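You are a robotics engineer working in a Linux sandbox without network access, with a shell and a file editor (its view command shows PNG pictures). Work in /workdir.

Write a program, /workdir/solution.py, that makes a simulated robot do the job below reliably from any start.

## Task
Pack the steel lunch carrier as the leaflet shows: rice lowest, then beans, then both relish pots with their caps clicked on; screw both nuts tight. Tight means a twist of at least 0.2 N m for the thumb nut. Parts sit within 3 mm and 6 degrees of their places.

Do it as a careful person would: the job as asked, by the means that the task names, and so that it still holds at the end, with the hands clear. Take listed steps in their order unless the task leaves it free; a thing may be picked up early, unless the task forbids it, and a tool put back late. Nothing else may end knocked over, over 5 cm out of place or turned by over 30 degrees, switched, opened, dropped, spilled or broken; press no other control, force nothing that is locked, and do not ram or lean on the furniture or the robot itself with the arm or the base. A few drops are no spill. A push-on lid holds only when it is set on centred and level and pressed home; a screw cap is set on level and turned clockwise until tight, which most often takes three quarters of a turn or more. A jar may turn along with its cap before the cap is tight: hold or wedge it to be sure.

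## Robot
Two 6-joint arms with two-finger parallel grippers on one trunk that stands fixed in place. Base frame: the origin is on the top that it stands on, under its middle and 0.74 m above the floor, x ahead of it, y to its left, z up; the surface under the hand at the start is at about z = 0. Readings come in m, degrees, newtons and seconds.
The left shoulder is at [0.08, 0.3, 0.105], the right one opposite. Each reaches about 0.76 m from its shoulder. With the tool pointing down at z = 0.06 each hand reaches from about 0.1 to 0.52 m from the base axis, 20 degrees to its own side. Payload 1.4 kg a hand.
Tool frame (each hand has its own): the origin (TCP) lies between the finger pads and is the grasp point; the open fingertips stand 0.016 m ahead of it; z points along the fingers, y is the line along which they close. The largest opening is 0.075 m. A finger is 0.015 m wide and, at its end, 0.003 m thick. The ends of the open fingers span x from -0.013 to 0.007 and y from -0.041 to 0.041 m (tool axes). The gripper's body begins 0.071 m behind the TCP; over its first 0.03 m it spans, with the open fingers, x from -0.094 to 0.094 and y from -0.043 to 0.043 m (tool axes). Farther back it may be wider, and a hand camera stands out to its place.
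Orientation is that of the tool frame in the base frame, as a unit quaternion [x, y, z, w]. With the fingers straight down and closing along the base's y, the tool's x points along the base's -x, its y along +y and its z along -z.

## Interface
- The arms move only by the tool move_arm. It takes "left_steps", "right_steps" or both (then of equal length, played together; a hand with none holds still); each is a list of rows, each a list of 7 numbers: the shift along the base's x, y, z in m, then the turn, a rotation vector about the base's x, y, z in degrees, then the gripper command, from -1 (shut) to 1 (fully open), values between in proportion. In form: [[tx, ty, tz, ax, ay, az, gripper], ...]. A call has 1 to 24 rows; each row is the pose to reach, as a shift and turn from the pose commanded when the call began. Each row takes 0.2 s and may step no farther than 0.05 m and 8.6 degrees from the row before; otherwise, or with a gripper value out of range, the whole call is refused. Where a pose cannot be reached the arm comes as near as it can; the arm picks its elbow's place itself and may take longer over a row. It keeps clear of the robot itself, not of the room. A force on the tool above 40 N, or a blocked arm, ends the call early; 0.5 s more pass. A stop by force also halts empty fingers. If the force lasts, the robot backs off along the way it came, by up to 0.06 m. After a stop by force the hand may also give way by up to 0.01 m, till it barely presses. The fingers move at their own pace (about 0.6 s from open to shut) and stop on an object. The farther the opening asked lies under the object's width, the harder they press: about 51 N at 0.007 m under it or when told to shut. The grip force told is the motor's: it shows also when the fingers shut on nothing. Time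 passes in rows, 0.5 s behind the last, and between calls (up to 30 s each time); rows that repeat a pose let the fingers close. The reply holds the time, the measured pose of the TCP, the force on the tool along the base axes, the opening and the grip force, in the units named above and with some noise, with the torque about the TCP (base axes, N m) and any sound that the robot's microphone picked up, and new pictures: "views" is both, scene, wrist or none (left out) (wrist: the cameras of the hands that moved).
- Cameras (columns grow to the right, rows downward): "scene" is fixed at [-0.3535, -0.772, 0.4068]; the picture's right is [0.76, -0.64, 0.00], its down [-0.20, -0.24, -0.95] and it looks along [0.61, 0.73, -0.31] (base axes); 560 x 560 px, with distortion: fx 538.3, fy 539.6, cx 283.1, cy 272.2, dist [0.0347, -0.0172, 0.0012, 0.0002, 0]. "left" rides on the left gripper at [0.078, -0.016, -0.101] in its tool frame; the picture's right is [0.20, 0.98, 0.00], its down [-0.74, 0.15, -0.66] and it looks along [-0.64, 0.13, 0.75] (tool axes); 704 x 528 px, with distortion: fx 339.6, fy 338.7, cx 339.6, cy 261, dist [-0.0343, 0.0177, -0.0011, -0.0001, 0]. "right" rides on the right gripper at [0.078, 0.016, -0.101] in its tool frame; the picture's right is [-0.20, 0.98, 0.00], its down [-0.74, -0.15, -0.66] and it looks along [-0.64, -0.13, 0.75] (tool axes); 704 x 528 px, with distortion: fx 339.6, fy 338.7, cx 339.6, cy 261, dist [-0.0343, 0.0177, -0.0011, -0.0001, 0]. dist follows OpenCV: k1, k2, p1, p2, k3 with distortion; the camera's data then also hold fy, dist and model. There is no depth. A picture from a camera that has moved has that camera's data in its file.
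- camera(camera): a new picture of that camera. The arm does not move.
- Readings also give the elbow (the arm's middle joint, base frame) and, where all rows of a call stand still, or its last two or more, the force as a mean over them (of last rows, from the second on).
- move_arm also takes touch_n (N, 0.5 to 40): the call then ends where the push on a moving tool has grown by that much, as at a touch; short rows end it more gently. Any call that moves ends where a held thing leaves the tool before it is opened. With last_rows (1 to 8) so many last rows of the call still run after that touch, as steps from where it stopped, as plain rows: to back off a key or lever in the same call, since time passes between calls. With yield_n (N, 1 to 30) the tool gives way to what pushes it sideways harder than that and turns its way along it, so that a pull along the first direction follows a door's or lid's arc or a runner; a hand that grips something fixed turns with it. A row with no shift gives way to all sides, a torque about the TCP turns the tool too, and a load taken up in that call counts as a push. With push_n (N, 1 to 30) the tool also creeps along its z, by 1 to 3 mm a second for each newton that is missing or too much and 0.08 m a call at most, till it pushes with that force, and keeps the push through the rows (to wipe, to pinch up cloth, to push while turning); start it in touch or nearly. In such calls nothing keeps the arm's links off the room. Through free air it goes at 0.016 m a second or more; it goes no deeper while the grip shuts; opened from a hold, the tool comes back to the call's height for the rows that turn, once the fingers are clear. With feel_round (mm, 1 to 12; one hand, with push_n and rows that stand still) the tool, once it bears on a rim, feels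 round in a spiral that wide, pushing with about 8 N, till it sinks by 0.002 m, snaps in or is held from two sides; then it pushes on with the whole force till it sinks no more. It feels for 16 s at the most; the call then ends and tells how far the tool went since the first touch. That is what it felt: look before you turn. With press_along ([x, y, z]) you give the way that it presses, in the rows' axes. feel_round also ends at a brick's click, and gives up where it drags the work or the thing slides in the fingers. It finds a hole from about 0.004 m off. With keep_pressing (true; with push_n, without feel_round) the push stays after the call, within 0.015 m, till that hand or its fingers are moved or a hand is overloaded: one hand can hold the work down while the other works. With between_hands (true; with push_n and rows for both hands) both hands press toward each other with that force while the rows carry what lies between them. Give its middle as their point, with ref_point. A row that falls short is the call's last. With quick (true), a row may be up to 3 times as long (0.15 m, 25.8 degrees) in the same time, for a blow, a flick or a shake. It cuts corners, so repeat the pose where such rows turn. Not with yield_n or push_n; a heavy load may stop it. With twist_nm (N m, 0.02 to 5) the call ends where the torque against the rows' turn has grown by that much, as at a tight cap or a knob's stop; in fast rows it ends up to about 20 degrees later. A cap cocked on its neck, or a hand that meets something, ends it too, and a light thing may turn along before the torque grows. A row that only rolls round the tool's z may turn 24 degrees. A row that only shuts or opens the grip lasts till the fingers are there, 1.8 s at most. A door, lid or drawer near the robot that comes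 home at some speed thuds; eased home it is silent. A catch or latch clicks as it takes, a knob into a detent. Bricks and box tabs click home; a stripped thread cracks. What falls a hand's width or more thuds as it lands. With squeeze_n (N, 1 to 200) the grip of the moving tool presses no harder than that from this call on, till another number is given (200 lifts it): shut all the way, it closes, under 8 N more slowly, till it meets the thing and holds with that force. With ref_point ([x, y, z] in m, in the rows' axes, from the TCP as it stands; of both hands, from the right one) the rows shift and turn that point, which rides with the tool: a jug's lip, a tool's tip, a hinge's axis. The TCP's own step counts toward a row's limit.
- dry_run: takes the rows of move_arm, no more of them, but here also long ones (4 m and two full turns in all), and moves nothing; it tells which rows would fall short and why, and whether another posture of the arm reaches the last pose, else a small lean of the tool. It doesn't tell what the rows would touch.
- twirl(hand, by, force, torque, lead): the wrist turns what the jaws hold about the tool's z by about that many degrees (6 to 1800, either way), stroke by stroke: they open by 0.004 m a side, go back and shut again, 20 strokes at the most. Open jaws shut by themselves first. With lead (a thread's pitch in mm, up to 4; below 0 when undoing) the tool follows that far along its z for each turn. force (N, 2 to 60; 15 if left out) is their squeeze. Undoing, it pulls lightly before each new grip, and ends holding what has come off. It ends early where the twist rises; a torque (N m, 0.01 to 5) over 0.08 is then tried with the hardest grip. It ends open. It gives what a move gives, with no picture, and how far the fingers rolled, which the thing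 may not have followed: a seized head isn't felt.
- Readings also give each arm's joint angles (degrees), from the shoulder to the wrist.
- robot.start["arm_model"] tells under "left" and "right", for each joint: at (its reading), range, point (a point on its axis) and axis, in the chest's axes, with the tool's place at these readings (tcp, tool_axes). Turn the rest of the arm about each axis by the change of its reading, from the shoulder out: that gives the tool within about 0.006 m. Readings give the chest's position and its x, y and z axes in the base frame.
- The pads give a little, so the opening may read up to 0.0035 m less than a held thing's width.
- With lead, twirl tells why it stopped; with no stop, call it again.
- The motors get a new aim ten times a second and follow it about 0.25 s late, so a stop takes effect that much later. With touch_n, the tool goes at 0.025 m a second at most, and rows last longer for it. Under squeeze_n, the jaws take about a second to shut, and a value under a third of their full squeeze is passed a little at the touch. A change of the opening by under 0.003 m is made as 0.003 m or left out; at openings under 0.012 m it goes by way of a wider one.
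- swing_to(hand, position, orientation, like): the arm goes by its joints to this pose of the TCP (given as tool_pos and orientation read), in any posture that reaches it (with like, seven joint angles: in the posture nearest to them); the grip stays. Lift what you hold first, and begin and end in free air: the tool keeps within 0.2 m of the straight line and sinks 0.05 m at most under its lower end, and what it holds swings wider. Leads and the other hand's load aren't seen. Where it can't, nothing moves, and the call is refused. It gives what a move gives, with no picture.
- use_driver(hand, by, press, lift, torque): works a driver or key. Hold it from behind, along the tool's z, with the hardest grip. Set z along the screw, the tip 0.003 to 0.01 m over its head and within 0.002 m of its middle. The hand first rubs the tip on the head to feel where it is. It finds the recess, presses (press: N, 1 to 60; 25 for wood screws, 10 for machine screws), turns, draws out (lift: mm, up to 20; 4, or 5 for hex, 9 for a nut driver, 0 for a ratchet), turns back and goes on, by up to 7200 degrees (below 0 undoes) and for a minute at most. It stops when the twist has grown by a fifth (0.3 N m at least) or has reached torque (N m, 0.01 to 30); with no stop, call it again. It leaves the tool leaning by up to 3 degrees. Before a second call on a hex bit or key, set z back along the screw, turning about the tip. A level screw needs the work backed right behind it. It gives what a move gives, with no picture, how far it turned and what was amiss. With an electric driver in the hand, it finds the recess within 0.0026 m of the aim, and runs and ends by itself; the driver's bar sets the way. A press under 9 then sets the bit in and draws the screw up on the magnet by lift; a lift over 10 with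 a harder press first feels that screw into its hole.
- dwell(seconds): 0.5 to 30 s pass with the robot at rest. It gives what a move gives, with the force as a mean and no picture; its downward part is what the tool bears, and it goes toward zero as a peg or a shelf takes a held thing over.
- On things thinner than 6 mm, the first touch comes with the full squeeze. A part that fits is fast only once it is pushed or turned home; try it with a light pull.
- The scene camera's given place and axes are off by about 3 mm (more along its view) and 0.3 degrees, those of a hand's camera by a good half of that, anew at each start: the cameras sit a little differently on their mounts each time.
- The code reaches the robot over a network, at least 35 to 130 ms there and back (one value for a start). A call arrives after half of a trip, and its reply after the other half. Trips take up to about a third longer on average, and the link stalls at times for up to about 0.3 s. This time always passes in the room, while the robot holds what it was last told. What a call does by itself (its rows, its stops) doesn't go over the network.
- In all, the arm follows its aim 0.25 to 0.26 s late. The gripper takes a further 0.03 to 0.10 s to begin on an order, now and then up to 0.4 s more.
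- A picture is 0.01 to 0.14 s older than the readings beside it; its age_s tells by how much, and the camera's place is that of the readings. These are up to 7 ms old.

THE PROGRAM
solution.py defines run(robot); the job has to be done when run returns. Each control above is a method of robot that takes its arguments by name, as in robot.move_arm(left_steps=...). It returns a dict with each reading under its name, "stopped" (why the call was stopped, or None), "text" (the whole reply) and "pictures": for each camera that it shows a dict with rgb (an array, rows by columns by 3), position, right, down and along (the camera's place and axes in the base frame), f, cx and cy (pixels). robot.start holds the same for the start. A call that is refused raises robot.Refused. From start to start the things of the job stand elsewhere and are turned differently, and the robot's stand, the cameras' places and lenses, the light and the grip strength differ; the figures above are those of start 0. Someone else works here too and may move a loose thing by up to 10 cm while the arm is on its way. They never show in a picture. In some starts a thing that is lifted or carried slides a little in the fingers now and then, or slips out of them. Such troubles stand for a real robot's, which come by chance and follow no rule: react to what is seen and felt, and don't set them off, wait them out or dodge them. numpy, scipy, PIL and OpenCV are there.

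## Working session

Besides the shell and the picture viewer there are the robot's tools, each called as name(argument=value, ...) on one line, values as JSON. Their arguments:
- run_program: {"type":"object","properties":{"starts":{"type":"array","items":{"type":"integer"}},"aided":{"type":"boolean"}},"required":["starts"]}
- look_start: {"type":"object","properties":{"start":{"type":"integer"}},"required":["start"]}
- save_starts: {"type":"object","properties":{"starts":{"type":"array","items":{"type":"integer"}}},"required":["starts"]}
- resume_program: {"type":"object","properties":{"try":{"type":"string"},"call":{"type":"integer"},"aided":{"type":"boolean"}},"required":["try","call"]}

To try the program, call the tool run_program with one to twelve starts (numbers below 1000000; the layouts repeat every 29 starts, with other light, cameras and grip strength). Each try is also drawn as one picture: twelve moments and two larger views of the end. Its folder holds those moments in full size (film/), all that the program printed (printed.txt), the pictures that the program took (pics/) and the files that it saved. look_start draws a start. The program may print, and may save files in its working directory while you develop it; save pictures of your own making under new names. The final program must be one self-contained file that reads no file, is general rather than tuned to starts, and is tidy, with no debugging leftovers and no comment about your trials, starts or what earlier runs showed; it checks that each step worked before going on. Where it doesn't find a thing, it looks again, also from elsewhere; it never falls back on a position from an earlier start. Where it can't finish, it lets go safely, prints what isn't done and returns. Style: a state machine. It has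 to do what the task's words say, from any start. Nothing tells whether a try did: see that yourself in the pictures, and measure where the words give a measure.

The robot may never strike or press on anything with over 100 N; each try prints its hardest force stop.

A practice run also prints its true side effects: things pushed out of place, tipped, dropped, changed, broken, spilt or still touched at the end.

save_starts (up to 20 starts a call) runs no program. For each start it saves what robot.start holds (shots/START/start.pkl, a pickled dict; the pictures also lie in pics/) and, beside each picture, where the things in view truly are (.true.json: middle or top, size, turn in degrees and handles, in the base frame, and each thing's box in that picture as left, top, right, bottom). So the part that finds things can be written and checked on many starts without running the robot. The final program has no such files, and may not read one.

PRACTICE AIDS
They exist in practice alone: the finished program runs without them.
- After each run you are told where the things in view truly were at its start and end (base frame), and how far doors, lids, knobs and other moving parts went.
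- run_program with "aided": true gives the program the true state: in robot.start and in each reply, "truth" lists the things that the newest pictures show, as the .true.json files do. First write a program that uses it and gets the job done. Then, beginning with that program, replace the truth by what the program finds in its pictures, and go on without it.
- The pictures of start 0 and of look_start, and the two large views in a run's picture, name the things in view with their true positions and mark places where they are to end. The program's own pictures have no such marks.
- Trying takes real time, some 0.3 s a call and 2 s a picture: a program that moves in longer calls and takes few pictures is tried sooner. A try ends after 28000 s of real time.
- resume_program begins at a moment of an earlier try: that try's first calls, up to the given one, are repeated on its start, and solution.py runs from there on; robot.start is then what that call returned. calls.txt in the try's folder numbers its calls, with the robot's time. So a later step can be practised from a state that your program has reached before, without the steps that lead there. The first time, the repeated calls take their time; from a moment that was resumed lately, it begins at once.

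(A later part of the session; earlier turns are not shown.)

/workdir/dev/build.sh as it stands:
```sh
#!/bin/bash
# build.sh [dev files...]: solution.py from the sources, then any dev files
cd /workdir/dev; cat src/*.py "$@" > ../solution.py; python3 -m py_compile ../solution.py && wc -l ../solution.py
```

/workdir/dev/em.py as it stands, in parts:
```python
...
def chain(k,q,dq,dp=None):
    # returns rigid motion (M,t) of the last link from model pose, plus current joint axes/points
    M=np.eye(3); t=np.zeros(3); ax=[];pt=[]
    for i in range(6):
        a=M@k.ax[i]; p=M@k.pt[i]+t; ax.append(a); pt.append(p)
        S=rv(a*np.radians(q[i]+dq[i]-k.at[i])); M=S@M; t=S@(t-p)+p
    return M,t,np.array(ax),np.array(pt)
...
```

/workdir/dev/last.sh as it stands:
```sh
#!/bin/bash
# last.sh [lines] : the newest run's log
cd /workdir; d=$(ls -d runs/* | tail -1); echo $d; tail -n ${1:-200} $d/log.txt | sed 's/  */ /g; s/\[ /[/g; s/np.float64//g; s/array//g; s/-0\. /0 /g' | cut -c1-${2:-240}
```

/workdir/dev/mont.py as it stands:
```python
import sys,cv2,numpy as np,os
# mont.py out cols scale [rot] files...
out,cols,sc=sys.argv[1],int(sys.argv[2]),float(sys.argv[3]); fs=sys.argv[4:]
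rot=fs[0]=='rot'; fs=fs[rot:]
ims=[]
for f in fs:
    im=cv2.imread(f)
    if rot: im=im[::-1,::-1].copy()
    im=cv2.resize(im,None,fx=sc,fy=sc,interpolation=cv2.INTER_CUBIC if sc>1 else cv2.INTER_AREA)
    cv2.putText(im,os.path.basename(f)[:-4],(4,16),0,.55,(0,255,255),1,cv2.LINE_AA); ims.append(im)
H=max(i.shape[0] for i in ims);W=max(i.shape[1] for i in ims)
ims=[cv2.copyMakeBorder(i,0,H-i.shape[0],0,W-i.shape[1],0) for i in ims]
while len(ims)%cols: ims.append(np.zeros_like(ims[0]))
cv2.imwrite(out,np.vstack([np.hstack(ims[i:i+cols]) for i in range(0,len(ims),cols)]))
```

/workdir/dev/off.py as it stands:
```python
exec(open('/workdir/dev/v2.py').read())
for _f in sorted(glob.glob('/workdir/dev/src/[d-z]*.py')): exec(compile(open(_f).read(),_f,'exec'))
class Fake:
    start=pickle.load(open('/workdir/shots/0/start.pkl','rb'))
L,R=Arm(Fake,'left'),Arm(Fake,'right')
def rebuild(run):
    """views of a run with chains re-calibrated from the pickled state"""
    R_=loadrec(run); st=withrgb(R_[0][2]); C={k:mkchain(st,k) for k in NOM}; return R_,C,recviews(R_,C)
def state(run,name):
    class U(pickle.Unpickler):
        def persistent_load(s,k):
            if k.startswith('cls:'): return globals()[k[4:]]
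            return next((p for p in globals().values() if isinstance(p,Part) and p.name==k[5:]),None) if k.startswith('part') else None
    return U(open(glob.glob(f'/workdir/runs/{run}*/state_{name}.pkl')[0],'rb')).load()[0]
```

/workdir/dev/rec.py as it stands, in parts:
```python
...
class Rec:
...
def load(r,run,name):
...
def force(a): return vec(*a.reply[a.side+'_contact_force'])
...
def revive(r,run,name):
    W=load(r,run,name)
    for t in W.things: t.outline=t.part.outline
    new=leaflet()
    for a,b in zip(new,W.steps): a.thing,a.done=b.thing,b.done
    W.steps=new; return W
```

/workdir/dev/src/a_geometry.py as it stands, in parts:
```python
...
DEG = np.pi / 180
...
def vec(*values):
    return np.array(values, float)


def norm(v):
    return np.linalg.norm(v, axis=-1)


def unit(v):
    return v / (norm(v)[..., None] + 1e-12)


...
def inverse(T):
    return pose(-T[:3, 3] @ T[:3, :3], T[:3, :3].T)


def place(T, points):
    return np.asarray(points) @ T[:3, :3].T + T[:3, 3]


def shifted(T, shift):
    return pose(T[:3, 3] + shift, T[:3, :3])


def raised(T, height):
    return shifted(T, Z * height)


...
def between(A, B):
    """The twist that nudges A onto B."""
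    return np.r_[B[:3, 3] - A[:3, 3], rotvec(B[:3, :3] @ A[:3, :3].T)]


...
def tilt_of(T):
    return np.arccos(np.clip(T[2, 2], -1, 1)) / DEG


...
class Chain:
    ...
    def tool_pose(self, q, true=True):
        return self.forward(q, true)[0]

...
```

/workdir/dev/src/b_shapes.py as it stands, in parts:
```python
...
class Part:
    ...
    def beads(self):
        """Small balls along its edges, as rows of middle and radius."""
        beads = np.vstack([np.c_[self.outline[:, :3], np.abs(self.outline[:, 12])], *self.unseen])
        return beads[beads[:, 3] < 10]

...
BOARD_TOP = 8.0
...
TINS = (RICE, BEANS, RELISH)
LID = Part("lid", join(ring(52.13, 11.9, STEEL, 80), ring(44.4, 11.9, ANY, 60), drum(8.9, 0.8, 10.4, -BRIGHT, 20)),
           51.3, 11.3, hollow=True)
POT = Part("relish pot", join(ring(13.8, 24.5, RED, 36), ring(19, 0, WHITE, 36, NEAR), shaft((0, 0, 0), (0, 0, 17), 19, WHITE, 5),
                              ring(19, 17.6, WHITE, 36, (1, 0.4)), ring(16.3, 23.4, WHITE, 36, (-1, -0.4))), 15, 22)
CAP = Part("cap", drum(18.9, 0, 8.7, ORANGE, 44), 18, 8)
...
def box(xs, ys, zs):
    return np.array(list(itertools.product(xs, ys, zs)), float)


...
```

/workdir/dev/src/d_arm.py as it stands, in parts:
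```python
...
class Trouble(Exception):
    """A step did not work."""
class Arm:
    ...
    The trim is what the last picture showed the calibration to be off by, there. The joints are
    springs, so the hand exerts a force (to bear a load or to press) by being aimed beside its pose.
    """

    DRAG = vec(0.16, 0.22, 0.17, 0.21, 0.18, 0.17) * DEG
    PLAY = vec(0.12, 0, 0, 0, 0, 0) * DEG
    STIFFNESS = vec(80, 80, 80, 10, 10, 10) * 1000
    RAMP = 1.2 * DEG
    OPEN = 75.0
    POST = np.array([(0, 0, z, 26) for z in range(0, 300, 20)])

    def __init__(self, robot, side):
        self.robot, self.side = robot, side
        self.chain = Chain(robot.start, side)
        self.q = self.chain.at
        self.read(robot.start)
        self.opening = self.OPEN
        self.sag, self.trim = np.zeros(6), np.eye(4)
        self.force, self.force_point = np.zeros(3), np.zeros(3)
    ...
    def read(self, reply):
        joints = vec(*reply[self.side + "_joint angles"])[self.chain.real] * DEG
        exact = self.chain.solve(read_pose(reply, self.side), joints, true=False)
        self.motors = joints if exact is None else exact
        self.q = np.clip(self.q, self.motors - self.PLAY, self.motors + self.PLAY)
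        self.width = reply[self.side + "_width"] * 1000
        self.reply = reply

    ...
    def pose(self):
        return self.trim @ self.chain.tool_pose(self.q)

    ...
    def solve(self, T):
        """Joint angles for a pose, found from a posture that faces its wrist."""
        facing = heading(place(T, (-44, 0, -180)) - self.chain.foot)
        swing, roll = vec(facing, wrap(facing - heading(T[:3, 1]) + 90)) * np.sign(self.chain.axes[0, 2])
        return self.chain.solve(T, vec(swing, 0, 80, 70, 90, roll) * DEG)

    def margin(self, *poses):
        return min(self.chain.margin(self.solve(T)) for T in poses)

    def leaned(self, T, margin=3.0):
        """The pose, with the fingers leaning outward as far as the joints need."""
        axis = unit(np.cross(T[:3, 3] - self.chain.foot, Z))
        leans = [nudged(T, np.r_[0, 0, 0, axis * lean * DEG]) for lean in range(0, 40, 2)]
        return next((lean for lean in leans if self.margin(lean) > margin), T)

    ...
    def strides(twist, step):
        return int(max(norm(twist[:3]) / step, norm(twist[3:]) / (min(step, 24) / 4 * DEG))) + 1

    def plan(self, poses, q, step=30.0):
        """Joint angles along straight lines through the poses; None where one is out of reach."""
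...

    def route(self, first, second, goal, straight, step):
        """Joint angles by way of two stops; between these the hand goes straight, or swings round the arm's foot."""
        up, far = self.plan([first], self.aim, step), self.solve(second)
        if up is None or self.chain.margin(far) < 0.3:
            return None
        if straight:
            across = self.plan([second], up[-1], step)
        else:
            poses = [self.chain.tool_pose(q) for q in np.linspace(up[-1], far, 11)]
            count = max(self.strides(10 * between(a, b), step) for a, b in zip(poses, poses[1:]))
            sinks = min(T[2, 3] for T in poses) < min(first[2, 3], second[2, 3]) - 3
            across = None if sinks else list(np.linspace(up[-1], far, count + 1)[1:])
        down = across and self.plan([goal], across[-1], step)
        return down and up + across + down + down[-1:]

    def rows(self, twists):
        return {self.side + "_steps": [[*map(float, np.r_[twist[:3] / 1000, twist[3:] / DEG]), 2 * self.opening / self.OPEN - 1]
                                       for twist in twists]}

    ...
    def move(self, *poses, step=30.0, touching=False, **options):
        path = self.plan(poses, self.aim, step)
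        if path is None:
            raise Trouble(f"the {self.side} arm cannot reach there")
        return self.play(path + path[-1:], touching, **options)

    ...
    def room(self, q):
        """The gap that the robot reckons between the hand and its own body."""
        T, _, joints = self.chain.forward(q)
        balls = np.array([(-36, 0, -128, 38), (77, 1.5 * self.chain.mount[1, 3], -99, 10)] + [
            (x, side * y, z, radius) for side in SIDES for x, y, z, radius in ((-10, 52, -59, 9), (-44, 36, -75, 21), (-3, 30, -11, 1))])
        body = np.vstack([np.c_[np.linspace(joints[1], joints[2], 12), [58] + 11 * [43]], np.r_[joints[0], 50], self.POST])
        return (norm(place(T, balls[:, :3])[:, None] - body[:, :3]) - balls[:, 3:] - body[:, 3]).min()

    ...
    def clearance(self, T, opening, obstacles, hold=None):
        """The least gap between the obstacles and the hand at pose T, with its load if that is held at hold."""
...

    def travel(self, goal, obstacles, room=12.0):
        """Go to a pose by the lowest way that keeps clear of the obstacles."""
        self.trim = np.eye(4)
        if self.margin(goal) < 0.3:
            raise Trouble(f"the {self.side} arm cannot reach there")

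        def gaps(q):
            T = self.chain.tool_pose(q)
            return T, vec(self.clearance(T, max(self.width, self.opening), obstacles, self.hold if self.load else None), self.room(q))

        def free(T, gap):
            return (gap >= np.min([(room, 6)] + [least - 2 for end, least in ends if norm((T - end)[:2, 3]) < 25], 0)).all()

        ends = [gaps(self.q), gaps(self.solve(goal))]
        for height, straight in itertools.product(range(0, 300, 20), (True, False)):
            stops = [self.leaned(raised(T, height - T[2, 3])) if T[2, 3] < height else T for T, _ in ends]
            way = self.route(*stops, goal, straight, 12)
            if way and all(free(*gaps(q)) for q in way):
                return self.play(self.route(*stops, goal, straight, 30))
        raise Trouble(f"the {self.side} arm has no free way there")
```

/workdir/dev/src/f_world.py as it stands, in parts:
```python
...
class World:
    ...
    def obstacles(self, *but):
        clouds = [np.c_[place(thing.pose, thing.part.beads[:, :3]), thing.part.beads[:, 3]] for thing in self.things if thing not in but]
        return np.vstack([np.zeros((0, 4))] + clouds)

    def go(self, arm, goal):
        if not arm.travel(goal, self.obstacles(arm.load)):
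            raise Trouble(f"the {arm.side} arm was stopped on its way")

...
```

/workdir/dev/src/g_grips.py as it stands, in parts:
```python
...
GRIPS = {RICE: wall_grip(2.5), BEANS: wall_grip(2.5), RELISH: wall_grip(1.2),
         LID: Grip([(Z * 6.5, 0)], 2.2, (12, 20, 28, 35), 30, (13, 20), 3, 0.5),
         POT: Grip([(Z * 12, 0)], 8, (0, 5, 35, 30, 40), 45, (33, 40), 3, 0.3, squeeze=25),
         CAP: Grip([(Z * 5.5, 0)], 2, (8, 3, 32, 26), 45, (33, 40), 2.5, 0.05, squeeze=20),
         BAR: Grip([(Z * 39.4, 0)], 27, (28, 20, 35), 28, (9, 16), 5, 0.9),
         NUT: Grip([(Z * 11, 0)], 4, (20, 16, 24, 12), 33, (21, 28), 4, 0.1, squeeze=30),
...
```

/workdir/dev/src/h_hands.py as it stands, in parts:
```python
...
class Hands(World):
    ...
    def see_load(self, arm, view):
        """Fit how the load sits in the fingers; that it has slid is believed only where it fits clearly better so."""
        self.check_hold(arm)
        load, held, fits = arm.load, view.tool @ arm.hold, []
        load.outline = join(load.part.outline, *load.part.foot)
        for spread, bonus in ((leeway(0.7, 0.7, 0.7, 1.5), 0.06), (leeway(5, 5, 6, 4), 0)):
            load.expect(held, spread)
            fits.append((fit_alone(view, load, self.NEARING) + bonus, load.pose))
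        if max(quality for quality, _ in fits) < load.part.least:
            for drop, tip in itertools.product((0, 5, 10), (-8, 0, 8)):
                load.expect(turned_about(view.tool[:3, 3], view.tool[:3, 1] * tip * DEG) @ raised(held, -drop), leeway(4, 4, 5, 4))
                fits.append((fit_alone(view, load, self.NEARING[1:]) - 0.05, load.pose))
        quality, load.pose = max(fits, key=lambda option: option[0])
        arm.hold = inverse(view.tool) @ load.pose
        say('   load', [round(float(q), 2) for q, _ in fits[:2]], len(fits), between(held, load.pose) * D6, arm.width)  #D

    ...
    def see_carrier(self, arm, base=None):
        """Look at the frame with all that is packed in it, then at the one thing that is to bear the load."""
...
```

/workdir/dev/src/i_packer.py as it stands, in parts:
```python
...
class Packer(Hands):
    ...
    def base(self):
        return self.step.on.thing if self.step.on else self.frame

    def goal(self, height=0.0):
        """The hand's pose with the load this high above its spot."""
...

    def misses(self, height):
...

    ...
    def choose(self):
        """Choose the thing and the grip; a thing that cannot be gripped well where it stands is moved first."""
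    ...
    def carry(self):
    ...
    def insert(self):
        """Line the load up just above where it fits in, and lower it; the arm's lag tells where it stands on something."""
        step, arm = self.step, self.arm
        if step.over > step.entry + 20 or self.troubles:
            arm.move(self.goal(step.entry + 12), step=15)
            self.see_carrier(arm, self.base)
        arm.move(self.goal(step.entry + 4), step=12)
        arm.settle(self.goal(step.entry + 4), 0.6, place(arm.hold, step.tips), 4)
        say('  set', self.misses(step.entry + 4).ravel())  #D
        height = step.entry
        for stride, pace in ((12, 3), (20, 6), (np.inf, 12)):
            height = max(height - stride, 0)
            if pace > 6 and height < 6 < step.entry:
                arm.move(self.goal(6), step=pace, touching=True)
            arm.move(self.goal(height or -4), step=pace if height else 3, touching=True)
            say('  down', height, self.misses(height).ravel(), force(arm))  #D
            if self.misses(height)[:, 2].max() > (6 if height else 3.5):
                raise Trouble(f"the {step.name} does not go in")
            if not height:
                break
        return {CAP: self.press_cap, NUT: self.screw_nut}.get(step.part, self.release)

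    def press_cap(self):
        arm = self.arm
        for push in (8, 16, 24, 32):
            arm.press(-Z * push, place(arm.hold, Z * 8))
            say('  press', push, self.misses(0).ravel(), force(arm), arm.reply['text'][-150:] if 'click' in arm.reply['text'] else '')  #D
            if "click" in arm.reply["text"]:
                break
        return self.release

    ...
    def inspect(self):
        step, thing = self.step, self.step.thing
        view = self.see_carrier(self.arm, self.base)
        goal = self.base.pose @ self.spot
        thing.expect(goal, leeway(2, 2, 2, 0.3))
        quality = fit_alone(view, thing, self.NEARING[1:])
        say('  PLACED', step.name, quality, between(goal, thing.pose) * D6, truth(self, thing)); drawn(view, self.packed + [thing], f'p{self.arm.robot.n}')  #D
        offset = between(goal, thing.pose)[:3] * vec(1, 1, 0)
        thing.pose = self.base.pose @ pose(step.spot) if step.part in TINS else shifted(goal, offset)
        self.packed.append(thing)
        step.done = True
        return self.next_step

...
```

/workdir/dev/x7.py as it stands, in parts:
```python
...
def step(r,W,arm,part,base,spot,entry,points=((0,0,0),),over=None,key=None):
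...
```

resume_program(try="024_start3", call=145, aided=true)

```text
start 3: the program ran to its end; ended at 324 s after 73 calls; force stops 0; side effects: none; picture: runs/027_start3/film.png
truly, at the start (base frame, m): lunch carrier frame middle [0.196, -0.071, 0.084], turned -105.0 degrees; rice tin middle [0.205, 0.314, 0.031], turned 0.0 degrees; dished tin lid middle [0.363, 0.444, 0.015], turned 180.0 degrees; bean tin middle [0.205, 0.184, 0.031], turned 0.0 degrees; dished tin lid middle [0.363, 0.314, 0.015], turned 180.0 degrees; relish tin middle [0.205, 0.444, 0.031], turned 0.0 degrees; dished tin lid middle [0.363, 0.184, 0.015], turned 180.0 degrees; relish pot middle [0.163, -0.226, 0.02], turned 179.0 degrees; relish pot middle [0.162, -0.294, 0.02], turned 179.0 degrees; carrying bar middle [0.292, -0.273, 0.032], turned -91.0 degrees; red lunch spoon middle [0.321, -0.363, 0.078], turned -91.0 degrees; blue lunch fork middle [0.321, -0.413, 0.077], turned -91.0 degrees; relish pot cap middle [0.231, -0.227, 0.013], turned 179.0 degrees; thumb nut middle [0.161, -0.401, 0.016], turned 179.0 degrees; relish pot cap middle [0.23, -0.295, 0.013], turned 179.0 degrees; thumb nut middle [0.229, -0.402, 0.016], turned 179.0 degrees
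truly, at the end (base frame, m): lunch carrier frame middle [0.196, -0.071, 0.084], turned -105.0 degrees; rice tin middle [0.182, -0.067, 0.029], turned -104.0 degrees; dished tin lid middle [0.363, 0.444, 0.015], turned 180.0 degrees; bean tin middle [0.182, -0.068, 0.077], turned -105.0 degrees; dished tin lid middle [0.183, -0.068, 0.096], turned 125.0 degrees; relish tin middle [0.182, -0.067, 0.125], turned -104.0 degrees; dished tin lid middle [0.181, -0.068, 0.048], turned 170.0 degrees; relish pot middle [0.187, -0.045, 0.117], turned -171.0 degrees; relish pot middle [0.162, -0.294, 0.02], turned 179.0 degrees; carrying bar middle [0.292, -0.273, 0.032], turned -91.0 degrees; red lunch spoon middle [0.321, -0.363, 0.078], turned -91.0 degrees; blue lunch fork middle [0.321, -0.413, 0.077], turned -91.0 degrees; thumb nut middle [0.229, -0.402, 0.016], turned 179.0 degrees; large green board middle [0.275, 0.314, 0.004], turned -90.0 degrees; small green board middle [0.247, -0.317, 0.019], turned -91.0 degrees; lunch carrier leaflet middle [0.514, -0.105, 0.133], turned -88.0 degrees
```

```bash
cd /workdir/dev; ./last.sh 80
```

```text
runs/027_start3
> next_step 145
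== state s4 at call 145
===== relish tin
> change_arms 145
> choose 145
 suited [(5.5, 28), (5.5, 28), (5.5, 28), (5.5, 28), (5.5, 34)]
 grasp relish tin 8.74 [196.07 445.7 8.15] pitch 28.0 yaw -12.18
> pick 145
 loose 0.69 [0.7 0.69 0. 0 0.01 -0.13] [-0.17 -0.17 -0.44 0.18 -0.7 -0.01]
 shut 1.4 50.9 [0.77 0.62 -0.44 0.04 -0.12 -0.13]
 load [0.8, 0.77] 2 [-0.08 -1.06 0.31 -0.08 0.29 -0.16] 1.4
> carry 155
 load [0.89, 0.82] 2 [-0.08 0.29 0.31 -0.1 0.05 0.07] 1.4
 carrier 0.02 [-0.01 -0.04 0.54] [0.01 0.02 0. -0.05 0.27 -0.1 ] n=15 on=0.53 off=0.21
> insert 159
 load [0.86, 0.8] 2 [0.04 0.04 0.06 -0.03 -0.04 0.02] 1.4
 carrier 0.07 [0.32 1.14 0.91] [-0.18 -0.64 0.21 -0.39 0.24 -0.18] n=32 on=0.84 off=0.20
 set [0.08 0.14 -0.3 0.01 0.15 -0.57]
 down 27.0 [-0.19 -1.69 1.27 -0.34 -1.65 2.27] [0.6 -1.5 1.2]
 down 7.0 [-0.13 -2.26 0.75 -0.28 -2.22 1.76] [0.6 -1.1 -0.6]
 down 0 [-0.63 -2.65 1.23 -1.33 -2.46 3.35] [1.4 -1.8 3.6]
> release 169
> inspect 172
 carrier 0.16 [0.33 -0.19 -0.92] [-0.18 0.11 -0.2 0.13 -0.02 0.15] n=95 on=0.62 off=0.25
 PLACED relish tin 0.71 [0.08 -0.29 0.32 0.22 0.11 0.44] ('TRUE', ([-0.2, -0.5, 102. ]), 1, 0)
> next_step 174
== state s5 at call 174
===== left relish pot
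> change_arms 174
> choose 175
 suited [(5.5, 40), ((5.5), 35), ((3.7), 30), ((-3.1), 5), ((-4.8), 0)]
 # 176 dry_run None {'every row is in reach': ''}
 grasp relish pot 8.9 [152.31 -224.31 8.07] pitch 0.0 yaw 12.32
 spot 27 6 8.75 [240. -360. 8.]
> pick 176
 loose 0.86 [0.18 0.19 0 0. 0 0.05] [-0.04 -0.05 0.34 -0.04 0.08 0 ]
 shut 36.4 23.6 [0.02 0.49 0.08 -0.02 -0.16 -0.15]
 load [0.8, 0.74] 2 [-0.1 -0.24 0.02 -0.03 -0.11 0 ] 36.4
> put_aside 186
> choose 192
 suited [(5.5, 40), ((5.5), 35), ((3.7), 30), ((-3.1), 5), ((-4.8), 0)]
 # 193 dry_run None {'every row is in reach': ''}
 grasp relish pot 8.88 [240. -360. 8.] pitch 40.0 yaw -38.0
> pick 193
 loose 0.72 [-0.12 0.59 0 0. 0. 0.04] [0.03 -0.15 0.51 -0.24 -0.23 -0.01]
 shut 36.7 22.9 [1. 0.59 0.51 -0.09 -0.05 0.38]
 load [0.42, 0.38] 11 [0.18 -0.39 0.53 0.35 0.31 -0.02] 36.7
> carry 201
 load [0.73, 0.65] 2 [0.01 0.09 -0.16 0.16 0.09 0.01] 36.7
 carrier 0.11 [0.32 0. -0.15] [-0.18 0 1.55 0.14 -0.05 0.04] n=94 on=0.56 off=0.19
 base 0.4 [0.01 0.03 -0.02 0.01 0. -0.01]
> insert 205
 load [0.37, 0.33] 11 [0.31 -5.65 -11.4 -10.88 6.93 -0.13] 36.7
 carrier 0.24 [-0.02 -1.43 -0.17] [0.01 0.8 -1.36 0.41 -0.18 0.05] n=223 on=0.52 off=0.13
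 base 0.6 [-0.06 0.02 0. 0.01 0.02 0.09]
 set [-0.23 -0.17 -0.61]
 down 0 [0.13 0.41 -3.13] [3.1 1.5 3.6]
> release 212
> inspect 215
 carrier 0.22 [-0.47 -0.05 0.26] [0.26 0.03 -1.15 0.62 -0.36 -0.07] n=187 on=0.57 off=0.21
 base 0.7 [-0.07 -0.03 0.02 -0.01 0.01 0.11]
 PLACED left relish pot 0.0 [0. 0. 0. 0. 0. 0.] ('TRUE', ([-22.8, -1.3, 105. ]), -66, 0)
> next_step 217
== state s6 at call 217
===== right relish pot
> change_arms 217
> choose 217
 suited [((4.5), 0), ((3.4), 5), ((-5.3), 40), (-inf, 35), (-inf, 30)]
 # 218 dry_run None {'every row is in reach': ''}
 grasp relish pot 4.66 [151.39 -292.43 8.03] pitch 0.0 yaw -29.99
> pick 218
TROUBLE the right arm has no free way there 218
```

```bash
cd /workdir/runs/027_start3; ls *.jpg; python3 ../../dev/mont.py /tmp/m.png 2 0.75 p196.jpg p205.jpg p209.jpg p217.jpg 2>&1 | tail -1
```

```text
p149.jpg
p159.jpg
p162.jpg
p174.jpg
p179.jpg
p196.jpg
p205.jpg
p208.jpg
p217.jpg
```

```bash
cd /workdir/runs/027_start3; python3 ../../dev/mont.py /tmp/m.png 2 0.75 p196.jpg p205.jpg p208.jpg p217.jpg 2>&1 | tail -1
```

```text
(no output)
```

View /tmp/m.png

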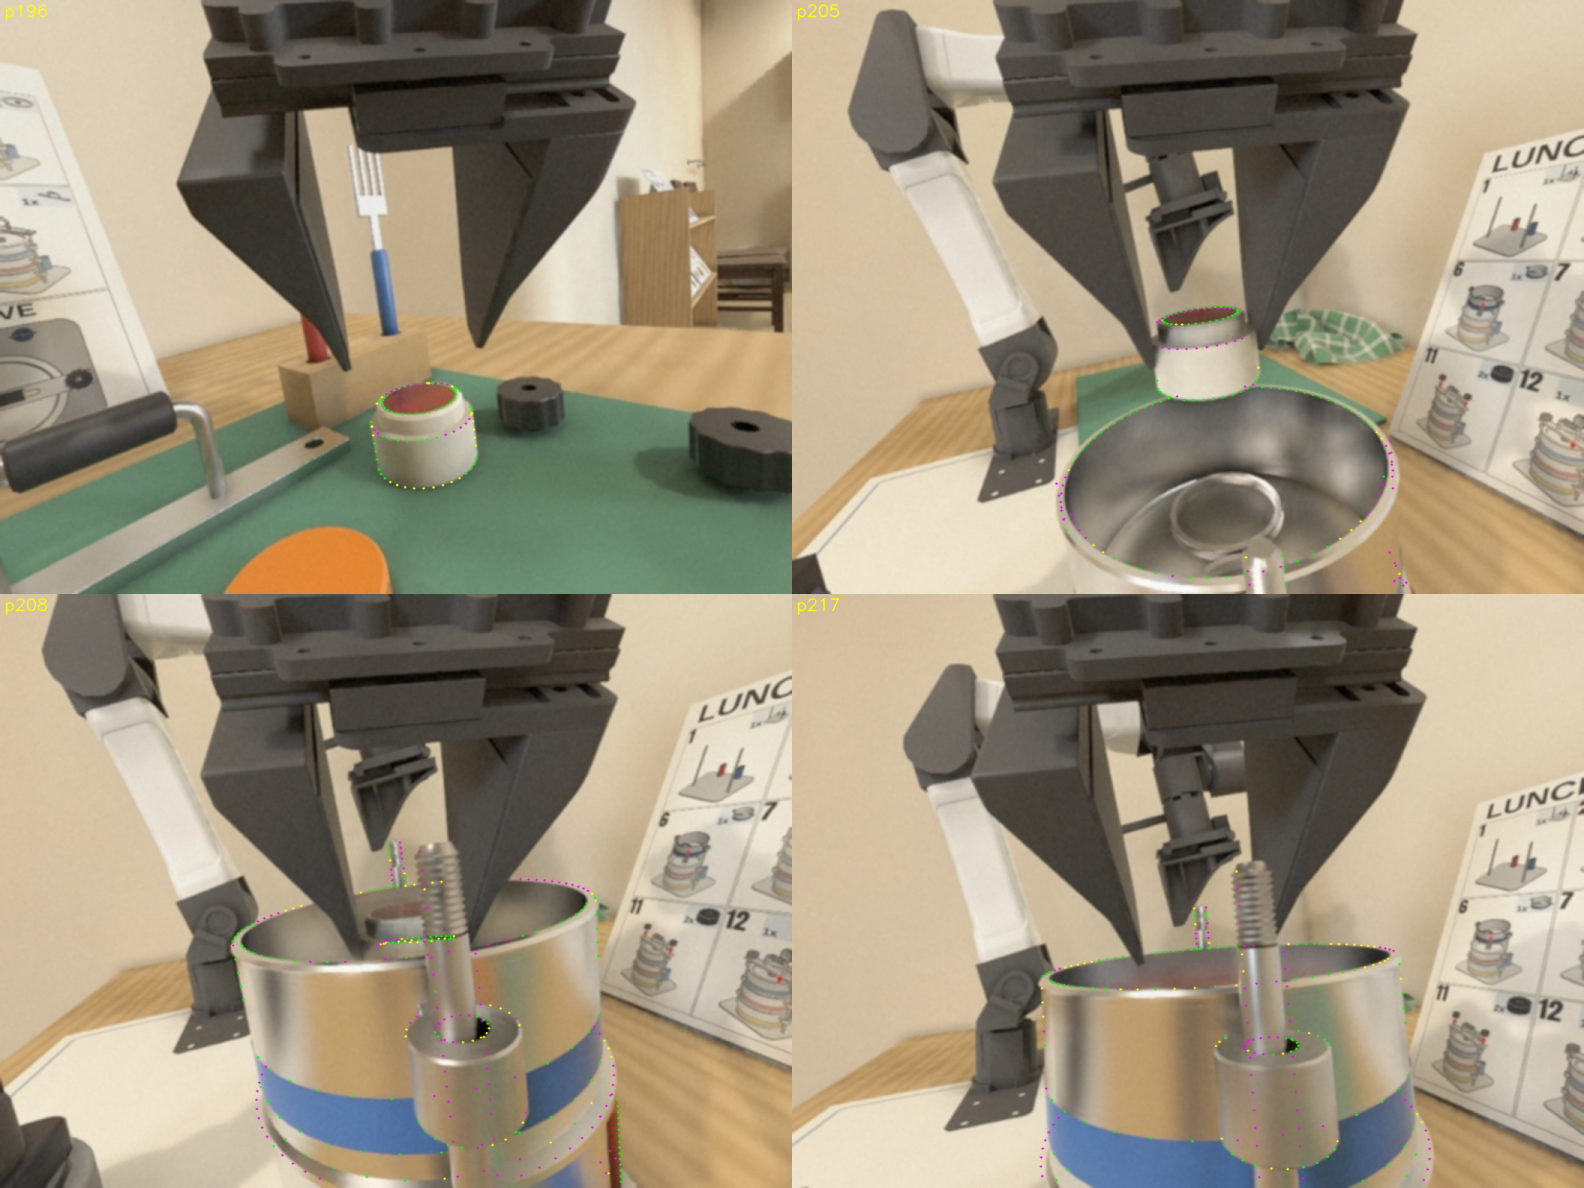

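```bash
cd /workdir/dev; cat > /tmp/d1.py <<'E'
exec(open('/workdir/dev/off.py').read())
def say(*a): print(*a)
np.set_printoptions(precision=1,suppress=True,linewidth=200)
W=state('027','s6')
W.step=W.steps[6]; arm=W.arm
arm.allows=lambda *a:True
W.choose()
th=W.step.thing
arm.trim=np.eye(4); arm.opening=45
G=raised(th.pose@W.hand,30); print(G,arm.solve(G)/DEG, arm.q/DEG)
obs=W.obstacles()
def gaps(q):
    T = arm.chain.tool_pose(q)
    return T, vec(arm.clearance(T, 45, obs, None), arm.room(q))
ends=[gaps(arm.q),gaps(arm.solve(G))]; print([e[1] for e in ends])
for height in range(140,300,20):
  for st in (True,False):
    stops = [arm.leaned(raised(T, height - T[2, 3])) if T[2, 3] < height else T for T, _ in ends]
    way = arm.route(*stops,G,st,12)
    if not way: print(height,None); continue
    g=np.array([gaps(q)[1] for q in way])
    print(height, st,g.min(0),g.argmin(0),len(way)); 
    if height==160: print(g.T)
E
python3 /tmp/d1.py
```

```text
  suited [(np.float64(4.5), 0), (np.float64(3.4), 5), (np.float64(-5.3), 40), (-inf, 35), (-inf, 30)]
  grasp relish pot 4.6616825961332085 [ 151.4 -292.4    8. ] pitch 0.0 yaw -29.990047579815183
[[  -0.9    0.5    0.   151.4]
 [   0.5    0.9   -0.  -292.4]
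 [  -0.     0.    -1.    62.5]
 [   0.     0.     0.     1. ]] [-10.3 -33.7 141.1  68.7  88.3  24.5] [ 61.1 -40.2 134.3  29.   76.4  -9.7]
[array([10.8, 57.2]), array([14. ,  1.3])]
140 True [-4.4 -3. ] [16 44] 49
140 None
160 True [-2.9 -3.9] [16 44] 49
[[10.8 11.5 12.9 13.8 11.1  8.4  5.1  1.2 -0.9  2.2  6.   3.3  0.5  2.7  2.8 -1.9 -2.9  2.4  7.9 12.5 15.4 20.9 27.4 32.7 39.1 45.6 50.  50.  50.  50.  50.  50.  50.  50.  50.  50.  50.  50.  50.
  50.  50.  50.  50.  50.  38.  23.9 14.9 14.  14. ]
 [57.2 52.8 48.9 45.7 43.1 41.1 39.7 38.9 38.6 38.9 39.6 40.6 42.1 43.8 45.8 47.9 50.2 52.6 55.1 57.6 60.2 62.7 59.4 55.  50.8 46.8 43.2 39.9 36.8 34.2 31.8 29.9 28.3 27.  26.1 25.6 25.4 25.6 26.1
  18.5 11.6  5.6  0.8 -2.5 -3.9 -3.3 -0.9  1.3  1.3]]
160 None
180 True [ 2.3 -4.3] [16 44] 49
180 None
200 None
200 None
220 None
220 None
240 None
240 None
260 None
260 None
280 None
280 None
```

```bash
cd /workdir/dev; python3 - <<'E'
p='src/d_arm.py'; s=open(p).read()
a=s.index('    def route(self'); b=s.index('    def rows(self')
s=s[:a]+s[b:]
old=s[s.index('    def travel(self'):]
new='''    def gaps(self, T, q, obstacles):
        """How far the hand and its load keep from the obstacles, the robot's body, the board, and a tilt that spills."""
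        lowest, tilt = place(T, box((-7, 7), (-40, 40), (15,)))[:, 2].min(), 0
        if self.load:
            lowest = min(lowest, place(T @ self.hold, self.load.part.beads[:, :3])[:, 2].min())
            tilt = tilt_of(T @ self.hold)
        clearance = self.clearance(T, max(self.width, self.opening), obstacles, self.hold if self.load else None)
        return vec(clearance, self.room(q), lowest - BOARD_TOP, 25 - tilt)

    def swing(self, first, last):
        """Joint angles evenly between two postures."""
        poses = [self.chain.tool_pose(q) for q in np.linspace(first, last, 6)]
        count = max(self.strides(5 * between(a, b), 12) for a, b in zip(poses, poses[1:]))
        return list(np.linspace(first, last, count + 1))

    def exits(self, q, free):
        """The free ways from a posture up and outward, each with its cost."""
        T, found = self.chain.tool_pose(q), [(0, [q])]
        outward = unit((T[:3, 3] - self.chain.foot) * vec(1, 1, 0))
        for out, rise in itertools.product((0, 40), (15, 30, 50, 80, 110, 140, 170, 200)):
            way = T[2, 3] + rise < 290 and self.plan([self.leaned(shifted(T, Z * rise + outward * out))], q, 12)
            if way and all(map(free, way)):
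                found.append((rise + out, [q] + way))
        return found

    def travel(self, goal, obstacles):
        """Go to a pose by the shortest free way: out of the present pose, round the arm's foot, and in to the goal."""
        self.trim = np.eye(4)
        last = self.solve(goal)
        if self.chain.margin(last) < 0.3:
            raise Trouble(f"the {self.side} arm cannot reach there")
        ends = [(T, self.gaps(T, q, obstacles)) for T, q in ((self.pose, self.q), (goal, last))]

        def free(q):
            T = self.chain.tool_pose(q)
            needed = [gaps - 2 + 0.3 * max(0, norm((T - end)[:2, 3]) - 15) for end, gaps in ends]
            return (self.gaps(T, q, obstacles) >= np.min(needed + [self.BERTH], 0)).all()

        def ways():
            yield [self.q], [last]
            pairs = itertools.product(self.exits(self.q, free), self.exits(last, free))
            for (_, out), (_, back) in sorted(pairs, key=lambda pair: pair[0][0] + pair[1][0]):
                yield out, back

        for out, back in ways():
            across = self.swing(out[-1], back[-1])
            if all(free(q) for first in range(4) for q in across[first::4]):
                return self.play([q for leg in (out, across, back[::-1]) for q in leg[:0:-2][::-1]] + [last])
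        raise Trouble(f"the {self.side} arm has no free way there")
'''
s=s.replace(old,new)
s=s.replace("    OPEN = 75.0\n","    OPEN = 75.0\n    BERTH = vec(12, 6, 12, 0)\n")
open(p,'w').write(s)
E
cat > /tmp/d1.py <<'E'
exec(open('/workdir/dev/off.py').read())
import time
def say(*a): print(*a)
np.set_printoptions(precision=1,suppress=True,linewidth=200)
def play(arm):
    def f(path,**k):
        P=[arm.chain.tool_pose(q) for q in [arm.q]+path]
        print(len(path),'maxstep',max(norm(between(a,b)[:3]) for a,b in zip(P,P[1:])),max(norm(between(a,b)[3:]) for a,b in zip(P,P[1:]))/DEG); print(np.array([p[:3,3] for p in P[::2]]).T.round()); arm.q=arm.aim=path[-1]; return True
    return f
for run,st,i in (('027','s6',6),('027','s4',4)):
  W=state(run,st)
  W.step=step=W.steps[i]; arm=W.arm
  arm.allows=lambda *a:True; arm.play=play(arm)
  W.choose(); th=W.step.thing; arm.opening=GRIPS[th.part].opening
  t=time.time(); W.go(arm,raised(th.pose@W.hand,30)); print(time.time()-t)
  arm.load=th; arm.hold=inverse(W.hand); arm.opening=0; arm.width=np.mean(GRIPS[th.part].widths)
  W.see_carrier=lambda *a:0
  t=time.time(); W.carry(); print(time.time()-t)
E
python3 /tmp/d1.py
```

```text
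  suited [(np.float64(4.5), 0), (np.float64(3.4), 5), (np.float64(-5.3), 40), (-inf, 35), (-inf, 30)]
  grasp relish pot 4.6616825961332085 [ 151.4 -292.4    8. ] pitch 0.0 yaw -29.990047579815183
27 maxstep 22.000064024036313 5.889742276097206
[[ 173.  173.  173.  179.  200.  216.  225.  229.  227.  220.  208.  192.  173.  151.]
 [ -55.  -55.  -55.  -60.  -85. -113. -142. -171. -199. -226. -249. -268. -283. -292.]
 [ 161.  205.  249.  264.  237.  212.  188.  165.  144.  124.  106.   90.   75.   63.]]
0.5612647533416748
22 maxstep 19.99967673363165 5.884623976768677
[[ 151.  165.  181.  195.  204.  209.  208.  201.  187.  167.  167.  167.]
 [-292. -286. -272. -253. -230. -204. -175. -145. -116.  -88.  -88.  -88.]
 [  63.   79.  100.  121.  142.  162.  181.  200.  218.  235.  205.  185.]]
0.8961591720581055
  suited [(5.5, 28), (5.5, 28), (5.5, 28), (5.5, 28), (5.5, 34)]
  grasp relish tin 8.742926071983328 [196.1 445.7   8.1] pitch 28.0 yaw -12.175025344025642
34 maxstep 25.247815143978276 1.8404344100240033
[[172. 201. 235. 263. 284. 299. 308. 310. 308. 301. 290. 276. 260. 242. 224. 206. 188. 180.]
 [-64. -41.  -6.  32.  71. 111. 151. 190. 226. 260. 290. 317. 340. 359. 374. 386. 395. 399.]
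 [134. 138. 143. 147. 149. 151. 151. 150. 148. 145. 141. 136. 129. 122. 114. 105.  96.  91.]]
0.07522892951965332
32 maxstep 24.852434500707297 3.4968299597141783
[[180. 201. 223. 243. 261. 277. 288. 295. 297. 293. 282. 265. 241. 210. 173. 131. 131.]
 [399. 389. 375. 357. 334. 306. 275. 241. 204. 166. 127.  88.  51.  17. -13. -38. -38.]
 [ 91. 107. 122. 137. 151. 165. 177. 189. 200. 210. 219. 227. 234. 241. 246. 251. 236.]]
0.30408143997192383
```

```bash
cd /workdir/dev; python3 - <<'E'
p='src/h_hands.py'; s=open(p).read()
s=s.replace('''        quality, load.pose = max(fits, key=lambda option: option[0])
''','''        quality, load.pose = max(fits[:1] + [option for option in fits if option[0] > load.part.least], key=lambda option: option[0])
''')
open(p,'w').write(s)
p='src/i_packer.py'; s=open(p).read()
s=s.replace('''        if step.over > step.entry + 20 or self.troubles:''','''        if step.part in (*TINS, LID) and (step.over > step.entry + 20 or self.troubles):''')
s=s.replace('''        view = self.see_carrier(self.arm, self.base)
        goal = self.base.pose @ self.spot
''','''        if step.part in (POT, CAP):
            self.arm.move(self.arm.leaned(raised(self.arm.pose, step.over - 20), 1), step=15)
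        view = self.see_carrier(self.arm, self.base)
        goal = self.base.pose @ self.spot
''')
s=s.replace('''say('  press', push, self.misses(0).ravel(), force(arm), arm.reply['text'][-150:] if 'click' in arm.reply['text'] else '')''','''say('  press', push, self.misses(0).ravel(), force(arm), arm.width)''')
open(p,'w').write(s)
E
cat > x10.py <<'E'
def run(robot):
    r=Rec(robot); W=revive(r,'027','s6')
    W.run(W.next_step)
E
./build.sh rec.py x10.py
```

```text
1578 ../solution.py
```

resume_program(try="027_start3", call=217, aided=true)

```text
start 3: the program ran to its end; ended at 528 s after 136 calls; force stops 0; side effects: lunch handle is still touched; picture: runs/028_start3/film.png
truly, at the start (base frame, m): lunch carrier frame middle [0.196, -0.071, 0.084], turned -105.0 degrees; rice tin middle [0.205, 0.314, 0.031], turned 0.0 degrees; dished tin lid middle [0.363, 0.444, 0.015], turned 180.0 degrees; bean tin middle [0.205, 0.184, 0.031], turned 0.0 degrees; dished tin lid middle [0.363, 0.314, 0.015], turned 180.0 degrees; relish tin middle [0.205, 0.444, 0.031], turned 0.0 degrees; dished tin lid middle [0.363, 0.184, 0.015], turned 180.0 degrees; relish pot middle [0.163, -0.226, 0.02], turned 179.0 degrees; relish pot middle [0.162, -0.294, 0.02], turned 179.0 degrees; carrying bar middle [0.292, -0.273, 0.032], turned -91.0 degrees; red lunch spoon middle [0.321, -0.363, 0.078], turned -91.0 degrees; blue lunch fork middle [0.321, -0.413, 0.077], turned -91.0 degrees; relish pot cap middle [0.231, -0.227, 0.013], turned 179.0 degrees; thumb nut middle [0.161, -0.401, 0.016], turned 179.0 degrees; relish pot cap middle [0.23, -0.295, 0.013], turned 179.0 degrees; thumb nut middle [0.229, -0.402, 0.016], turned 179.0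 degrees
truly, at the end (base frame, m): lunch carrier frame middle [0.196, -0.071, 0.084], turned -105.0 degrees; rice tin middle [0.182, -0.067, 0.029], turned -104.0 degrees; dished tin lid middle [0.182, -0.066, 0.144], turned 88.0 degrees; bean tin middle [0.182, -0.068, 0.077], turned -105.0 degrees; dished tin lid middle [0.183, -0.068, 0.096], turned 125.0 degrees; relish tin middle [0.182, -0.067, 0.125], turned -104.0 degrees; dished tin lid middle [0.181, -0.068, 0.048], turned 170.0 degrees; carrying bar middle [0.185, -0.065, 0.183], turned -104.0 degrees; red lunch spoon middle [0.321, -0.363, 0.078], turned -91.0 degrees; blue lunch fork middle [0.321, -0.413, 0.077], turned -91.0 degrees; thumb nut middle [0.161, -0.401, 0.016], turned 179.0 degrees; thumb nut middle [0.229, -0.402, 0.016], turned 179.0 degrees; large green board middle [0.275, 0.314, 0.004], turned -90.0 degrees; small green board middle [0.247, -0.317, 0.019], turned -91.0 degrees; lunch carrier leaflet middle [0.514, -0.105, 0.133], turned -88.0 degrees; green checked napkin middle [0.552, 0.398, 0.02], its own corners [[0.562, 0.414, 0.001], [0.458, 0.465, 0.001], [0.479, 0.312, 0.001], [0.632, 0.33, 0.011]], 27% lying open
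```

```bash
cd /workdir/dev; ./last.sh 120 | grep -v '^>'
```

```text
runs/028_start3
 set [0.03 -0.32 -0.27]
 down 0 [-0.24 0.35 0.48] [0.9 2.6 4.9]
 carrier 0.63 [-0.35 0.59 -0.01] [0.2 -0.33 1.13 -0.09 0.05 -0.02] n=572 on=0.63 off=0.19
 base 0.63 [0.06 -0.05 0.03 0 0. 0. ]
 PLACED right relish pot 0.67 [0.35 -0.47 -0.15 -0.12 0.52 0 ] ('TRUE', ([23.3, 0.7, 105. ]), 26, 0)
== state s7 at call 240
===== cap of the left relish pot
 suited [(5.5, 32), ((5.1), 26), ((-2.9), 3), ((-3.4), 8)]
 # 241 dry_run None {'every row is in reach': ''}
 grasp cap 8.84 [219.31 -293.4 8.06] pitch 32.0 yaw -23.81
 loose 1.0 [-1.2 0.59 0. 0 0 0.01] [0.3 -0.15 -0.18 0.1 0.12 0. ]
 shut 37.1 17.8 [0.25 0.07 -1.16 0 -0.31 -0.01]
 load [0.8, 0.74] 2 [0.02 -0.02 0.05 -0.08 -0.03 0. ] 37.1
 load [1.04, 0.98] 2 [-0.07 0.02 0.03 0.02 -0.32 0.01] 37.1
 carrier 0.27 [-0.05 -0.24 0.15] [0.03 0.13 -1.18 0.67 -0.19 -0.03] n=239 on=0.66 off=0.12
 base 0.75 [-0.02 -0.02 0.04 0. 0. 0. ]
 set [-0.87 0.13 -0.17]
 down 0 [0.73 0.98 2.26] [-0.1 0.8 3.9]
 press 8 [-0.63 -0.42 1.4 ] [0.5 0.5 6. ] 37.1
 press 16 [-3.53 -2.67 -0.65] [-0.2 0.7 13.8] 37.1
 # 261 move_arm None {'heard': 'snap'}
 press 24 [-6.31 -6.04 -10.45] [0.3 1.6 16.9] 37.1
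 press 32 [-8.56 -6.3 -12.72] [-1. -1.4 28.3] 37.1
 carrier 0.19 [-0.09 -0.25 -0.01] [0.05 0.14 2.11 -0.47 -0.45 0. ] n=305 on=0.37 off=0.13
 base 0.14 [0.03 -0.07 -0.03 0. 0. 0 ]
 PLACED cap of the left relish pot 0.75 [-0.35 0.56 0.59 0.52 -0.59 0 ] ('TRUE', ([-22.8, -1.3, 123. ]), 25, 0)
== state s8 at call 268
===== cap of the right relish pot
 suited [(5.5, 3), ((4.7), 8), ((-0.5), 26), ((-3.6), 32)]
 # 269 dry_run None {'every row is in reach': ''}
 grasp cap 8.96 [220.43 -225.29 7.98] pitch 3.0 yaw 17.39
 loose 0.98 [-0.45 -0.31 0. 0. 0 -0.15] [0.11 0.08 -0.55 -0.01 0.06 0.01]
 shut 36.7 16.6 [0.57 -0.78 -0.45 -0.01 0.26 0. ]
 load [1.06, 1.0] 2 [-0.11 0 -0.02 0.05 0.06 0. ] 36.7
 load [0.76, 0.7] 2 [-0.07 0.16 -0.01 0.03 0.03 0 ] 36.7
 carrier 0.55 [0.3 0.36 -0.24] [-0.17 -0.2 -0.16 0.05 0.05 0.05] n=552 on=0.60 off=0.19
 base 0.41 [0.12 -0.15 -0.01 0. 0. 0 ]
 set [0.4 0.13 -0.94]
 down 0 [-1.14 -0.06 1.41] [0.3 -0.2 4.2]
 press 8 [-1.5 -0.06 1.11] [0.4 -0.4 6.5] 36.7
 press 16 [-1.32 0.08 0.17] [0.4 -0.1 12.9] 36.7
 # 290 move_arm None {'heard': 'snap'}
 press 24 [-1.77 0.45 -3.92] [-1.4 -2.4 19.4] 36.7
 press 32 [-2.88 -0.56 -8.75] [0.1 -1. 27.6] 36.7
 carrier 0.54 [-0.75 0.01 0.24] [0.42 -0.01 -0.1 0. 0.05 -0.07] n=621 on=0.54 off=0.18
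 base 0.0 [0 0. 0. 0 0 0.]
 PLACED cap of the right relish pot 0.67 [-0.87 1.35 -1.46 -0.14 -0.46 0.01] ('TRUE', ([22.6, -0.6, 123. ]), -18, 0)
== state s9 at call 297
===== lid of the relish tin
 suited [(5.5, 20), (5.5, 28), (5.5, 35), ((5.2), 12)]
 grasp lid 9.0 [354.09 445.43 7.94] pitch 20.0 yaw 23.97
 loose 0.92 [-0.38 -0.23 0 0 0. -0.02] [0.1 0.06 0.18 0.14 -0.08 0. ]
 shut 16.6 50.9 [-0.2 -0.77 0.04 -0.18 0.1 0.06]
 load [0.95, 0.89] 2 [-0.05 -0.2 0.07 0.05 0.03 0 ] 16.6
 load [0.64, 0.58] 2 [-0.05 0.02 0.08 -0.07 -0.09 0. ] 16.6
 carrier 0.25 [-0.54 0.05 0.29] [0.31 -0.03 -1.15 0.14 0.07 -0.03] n=265 on=0.60 off=0.16
 base 0.72 [-0.01 0.01 0.01 0.02 0.01 0.04]
 load [0.72, 0.66] 2 [0.04 -0.08 -0.07 -0.05 0.02 0. ] 16.6
 carrier 0.23 [0.11 0.03 -0.03] [-0.06 -0.02 -1.13 0.07 0.04 0. ] n=256 on=0.57 off=0.14
 base 0.68 [-0.08 -0.03 0.03 0.03 0.01 0.04]
 set [0.38 0.18 0.58]
 down 0 [0.22 0.15 -0.26] [0.6 -2. 2.1]
 carrier 0.22 [-0.21 -0.01 -0.29] [0.12 0.01 -0.21 0.13 -0.07 0.06] n=261 on=0.55 off=0.18
 base 0.57 [0.04 0.02 -0.01 0.01 0. 0.03]
 PLACED lid of the relish tin 0.7 [0.2 0.5 0.09 0.09 -0.01 0 ] ('TRUE', ([-1.2, -0.7, 137. ]), -167, 0)
== state s10 at call 323
===== carrying bar
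 suited [(5.5, 28), (5.5, 20), (5.5, 35)]
 grasp carrying bar 8.61 [281.7 -271.17 7.93] pitch 28.0 yaw 89.15
 loose 0.62 [0.03 0.1 0 0 0 -0.23] [-0.01 -0.03 0.5 0.12 0.24 0.01]
 shut 13.3 51.1 [1.02 -0.84 -0.28 -0.18 -0.38 0.05]
 load [0.71, 0.69] 2 [-1.11 0.24 -0.12 -0.15 -0.06 -0.08] 13.3
 load [0.45, 0.46] 11 [-0.14 0.02 0.08 -0.02 -0.04 -0.09] 13.3
 carrier 0.06 [3.63 -0.01 0.81] [-2.04 0.01 0.09 -0.54 -0.31 0.01] n=114 on=0.35 off=0.13
 set [0.01 -0.13 0.08 -0.14 -0.1 0.44]
 down 6.0 [0.56 0.98 7.32 0.51 0.95 10.58] [-0.1 0.4 5.8]
TROUBLE the carrying bar does not go in 340
 set [-0.08 0.42 0.01 -0.81 0.6 0.14]
 down 6.0 [0.64 0.89 4.24 0.85 0.82 6.51] [0.4 0.6 2.3]
TROUBLE the carrying bar does not go in 346
 set [0.74 -0.15 -0.08 0.59 -0.12 -0.07]
 down 6.0 [-0.5 0.99 4.14 -0.63 1.01 5.11] [1.1 -0.2 0.7]
 down 0 [0.26 3.47 4.73 0.32 3.37 9.31] [-0.4 -0.9 3.8]
TROUBLE the carrying bar does not go in 353
```

```bash
cd /workdir/runs/028_start3; ls *.jpg | tr '\n' ' '; python3 ../../dev/mont.py /tmp/m.png 2 0.75 p251.jpg p268.jpg p327.jpg p335.jpg 2>&1 | tail -1
```

```text
p222.jpg p231.jpg p240.jpg p244.jpg p252.jpg p268.jpg p272.jpg p281.jpg p297.jpg p301.jpg p311.jpg p314.jpg p323.jpg p327.jpg p336.jpg 
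```

```bash
cd /workdir/runs/028_start3; python3 ../../dev/mont.py /tmp/m.png 2 0.75 p252.jpg p268.jpg p327.jpg p336.jpg 2>&1 | tail -1
```

```text
(no output)
```

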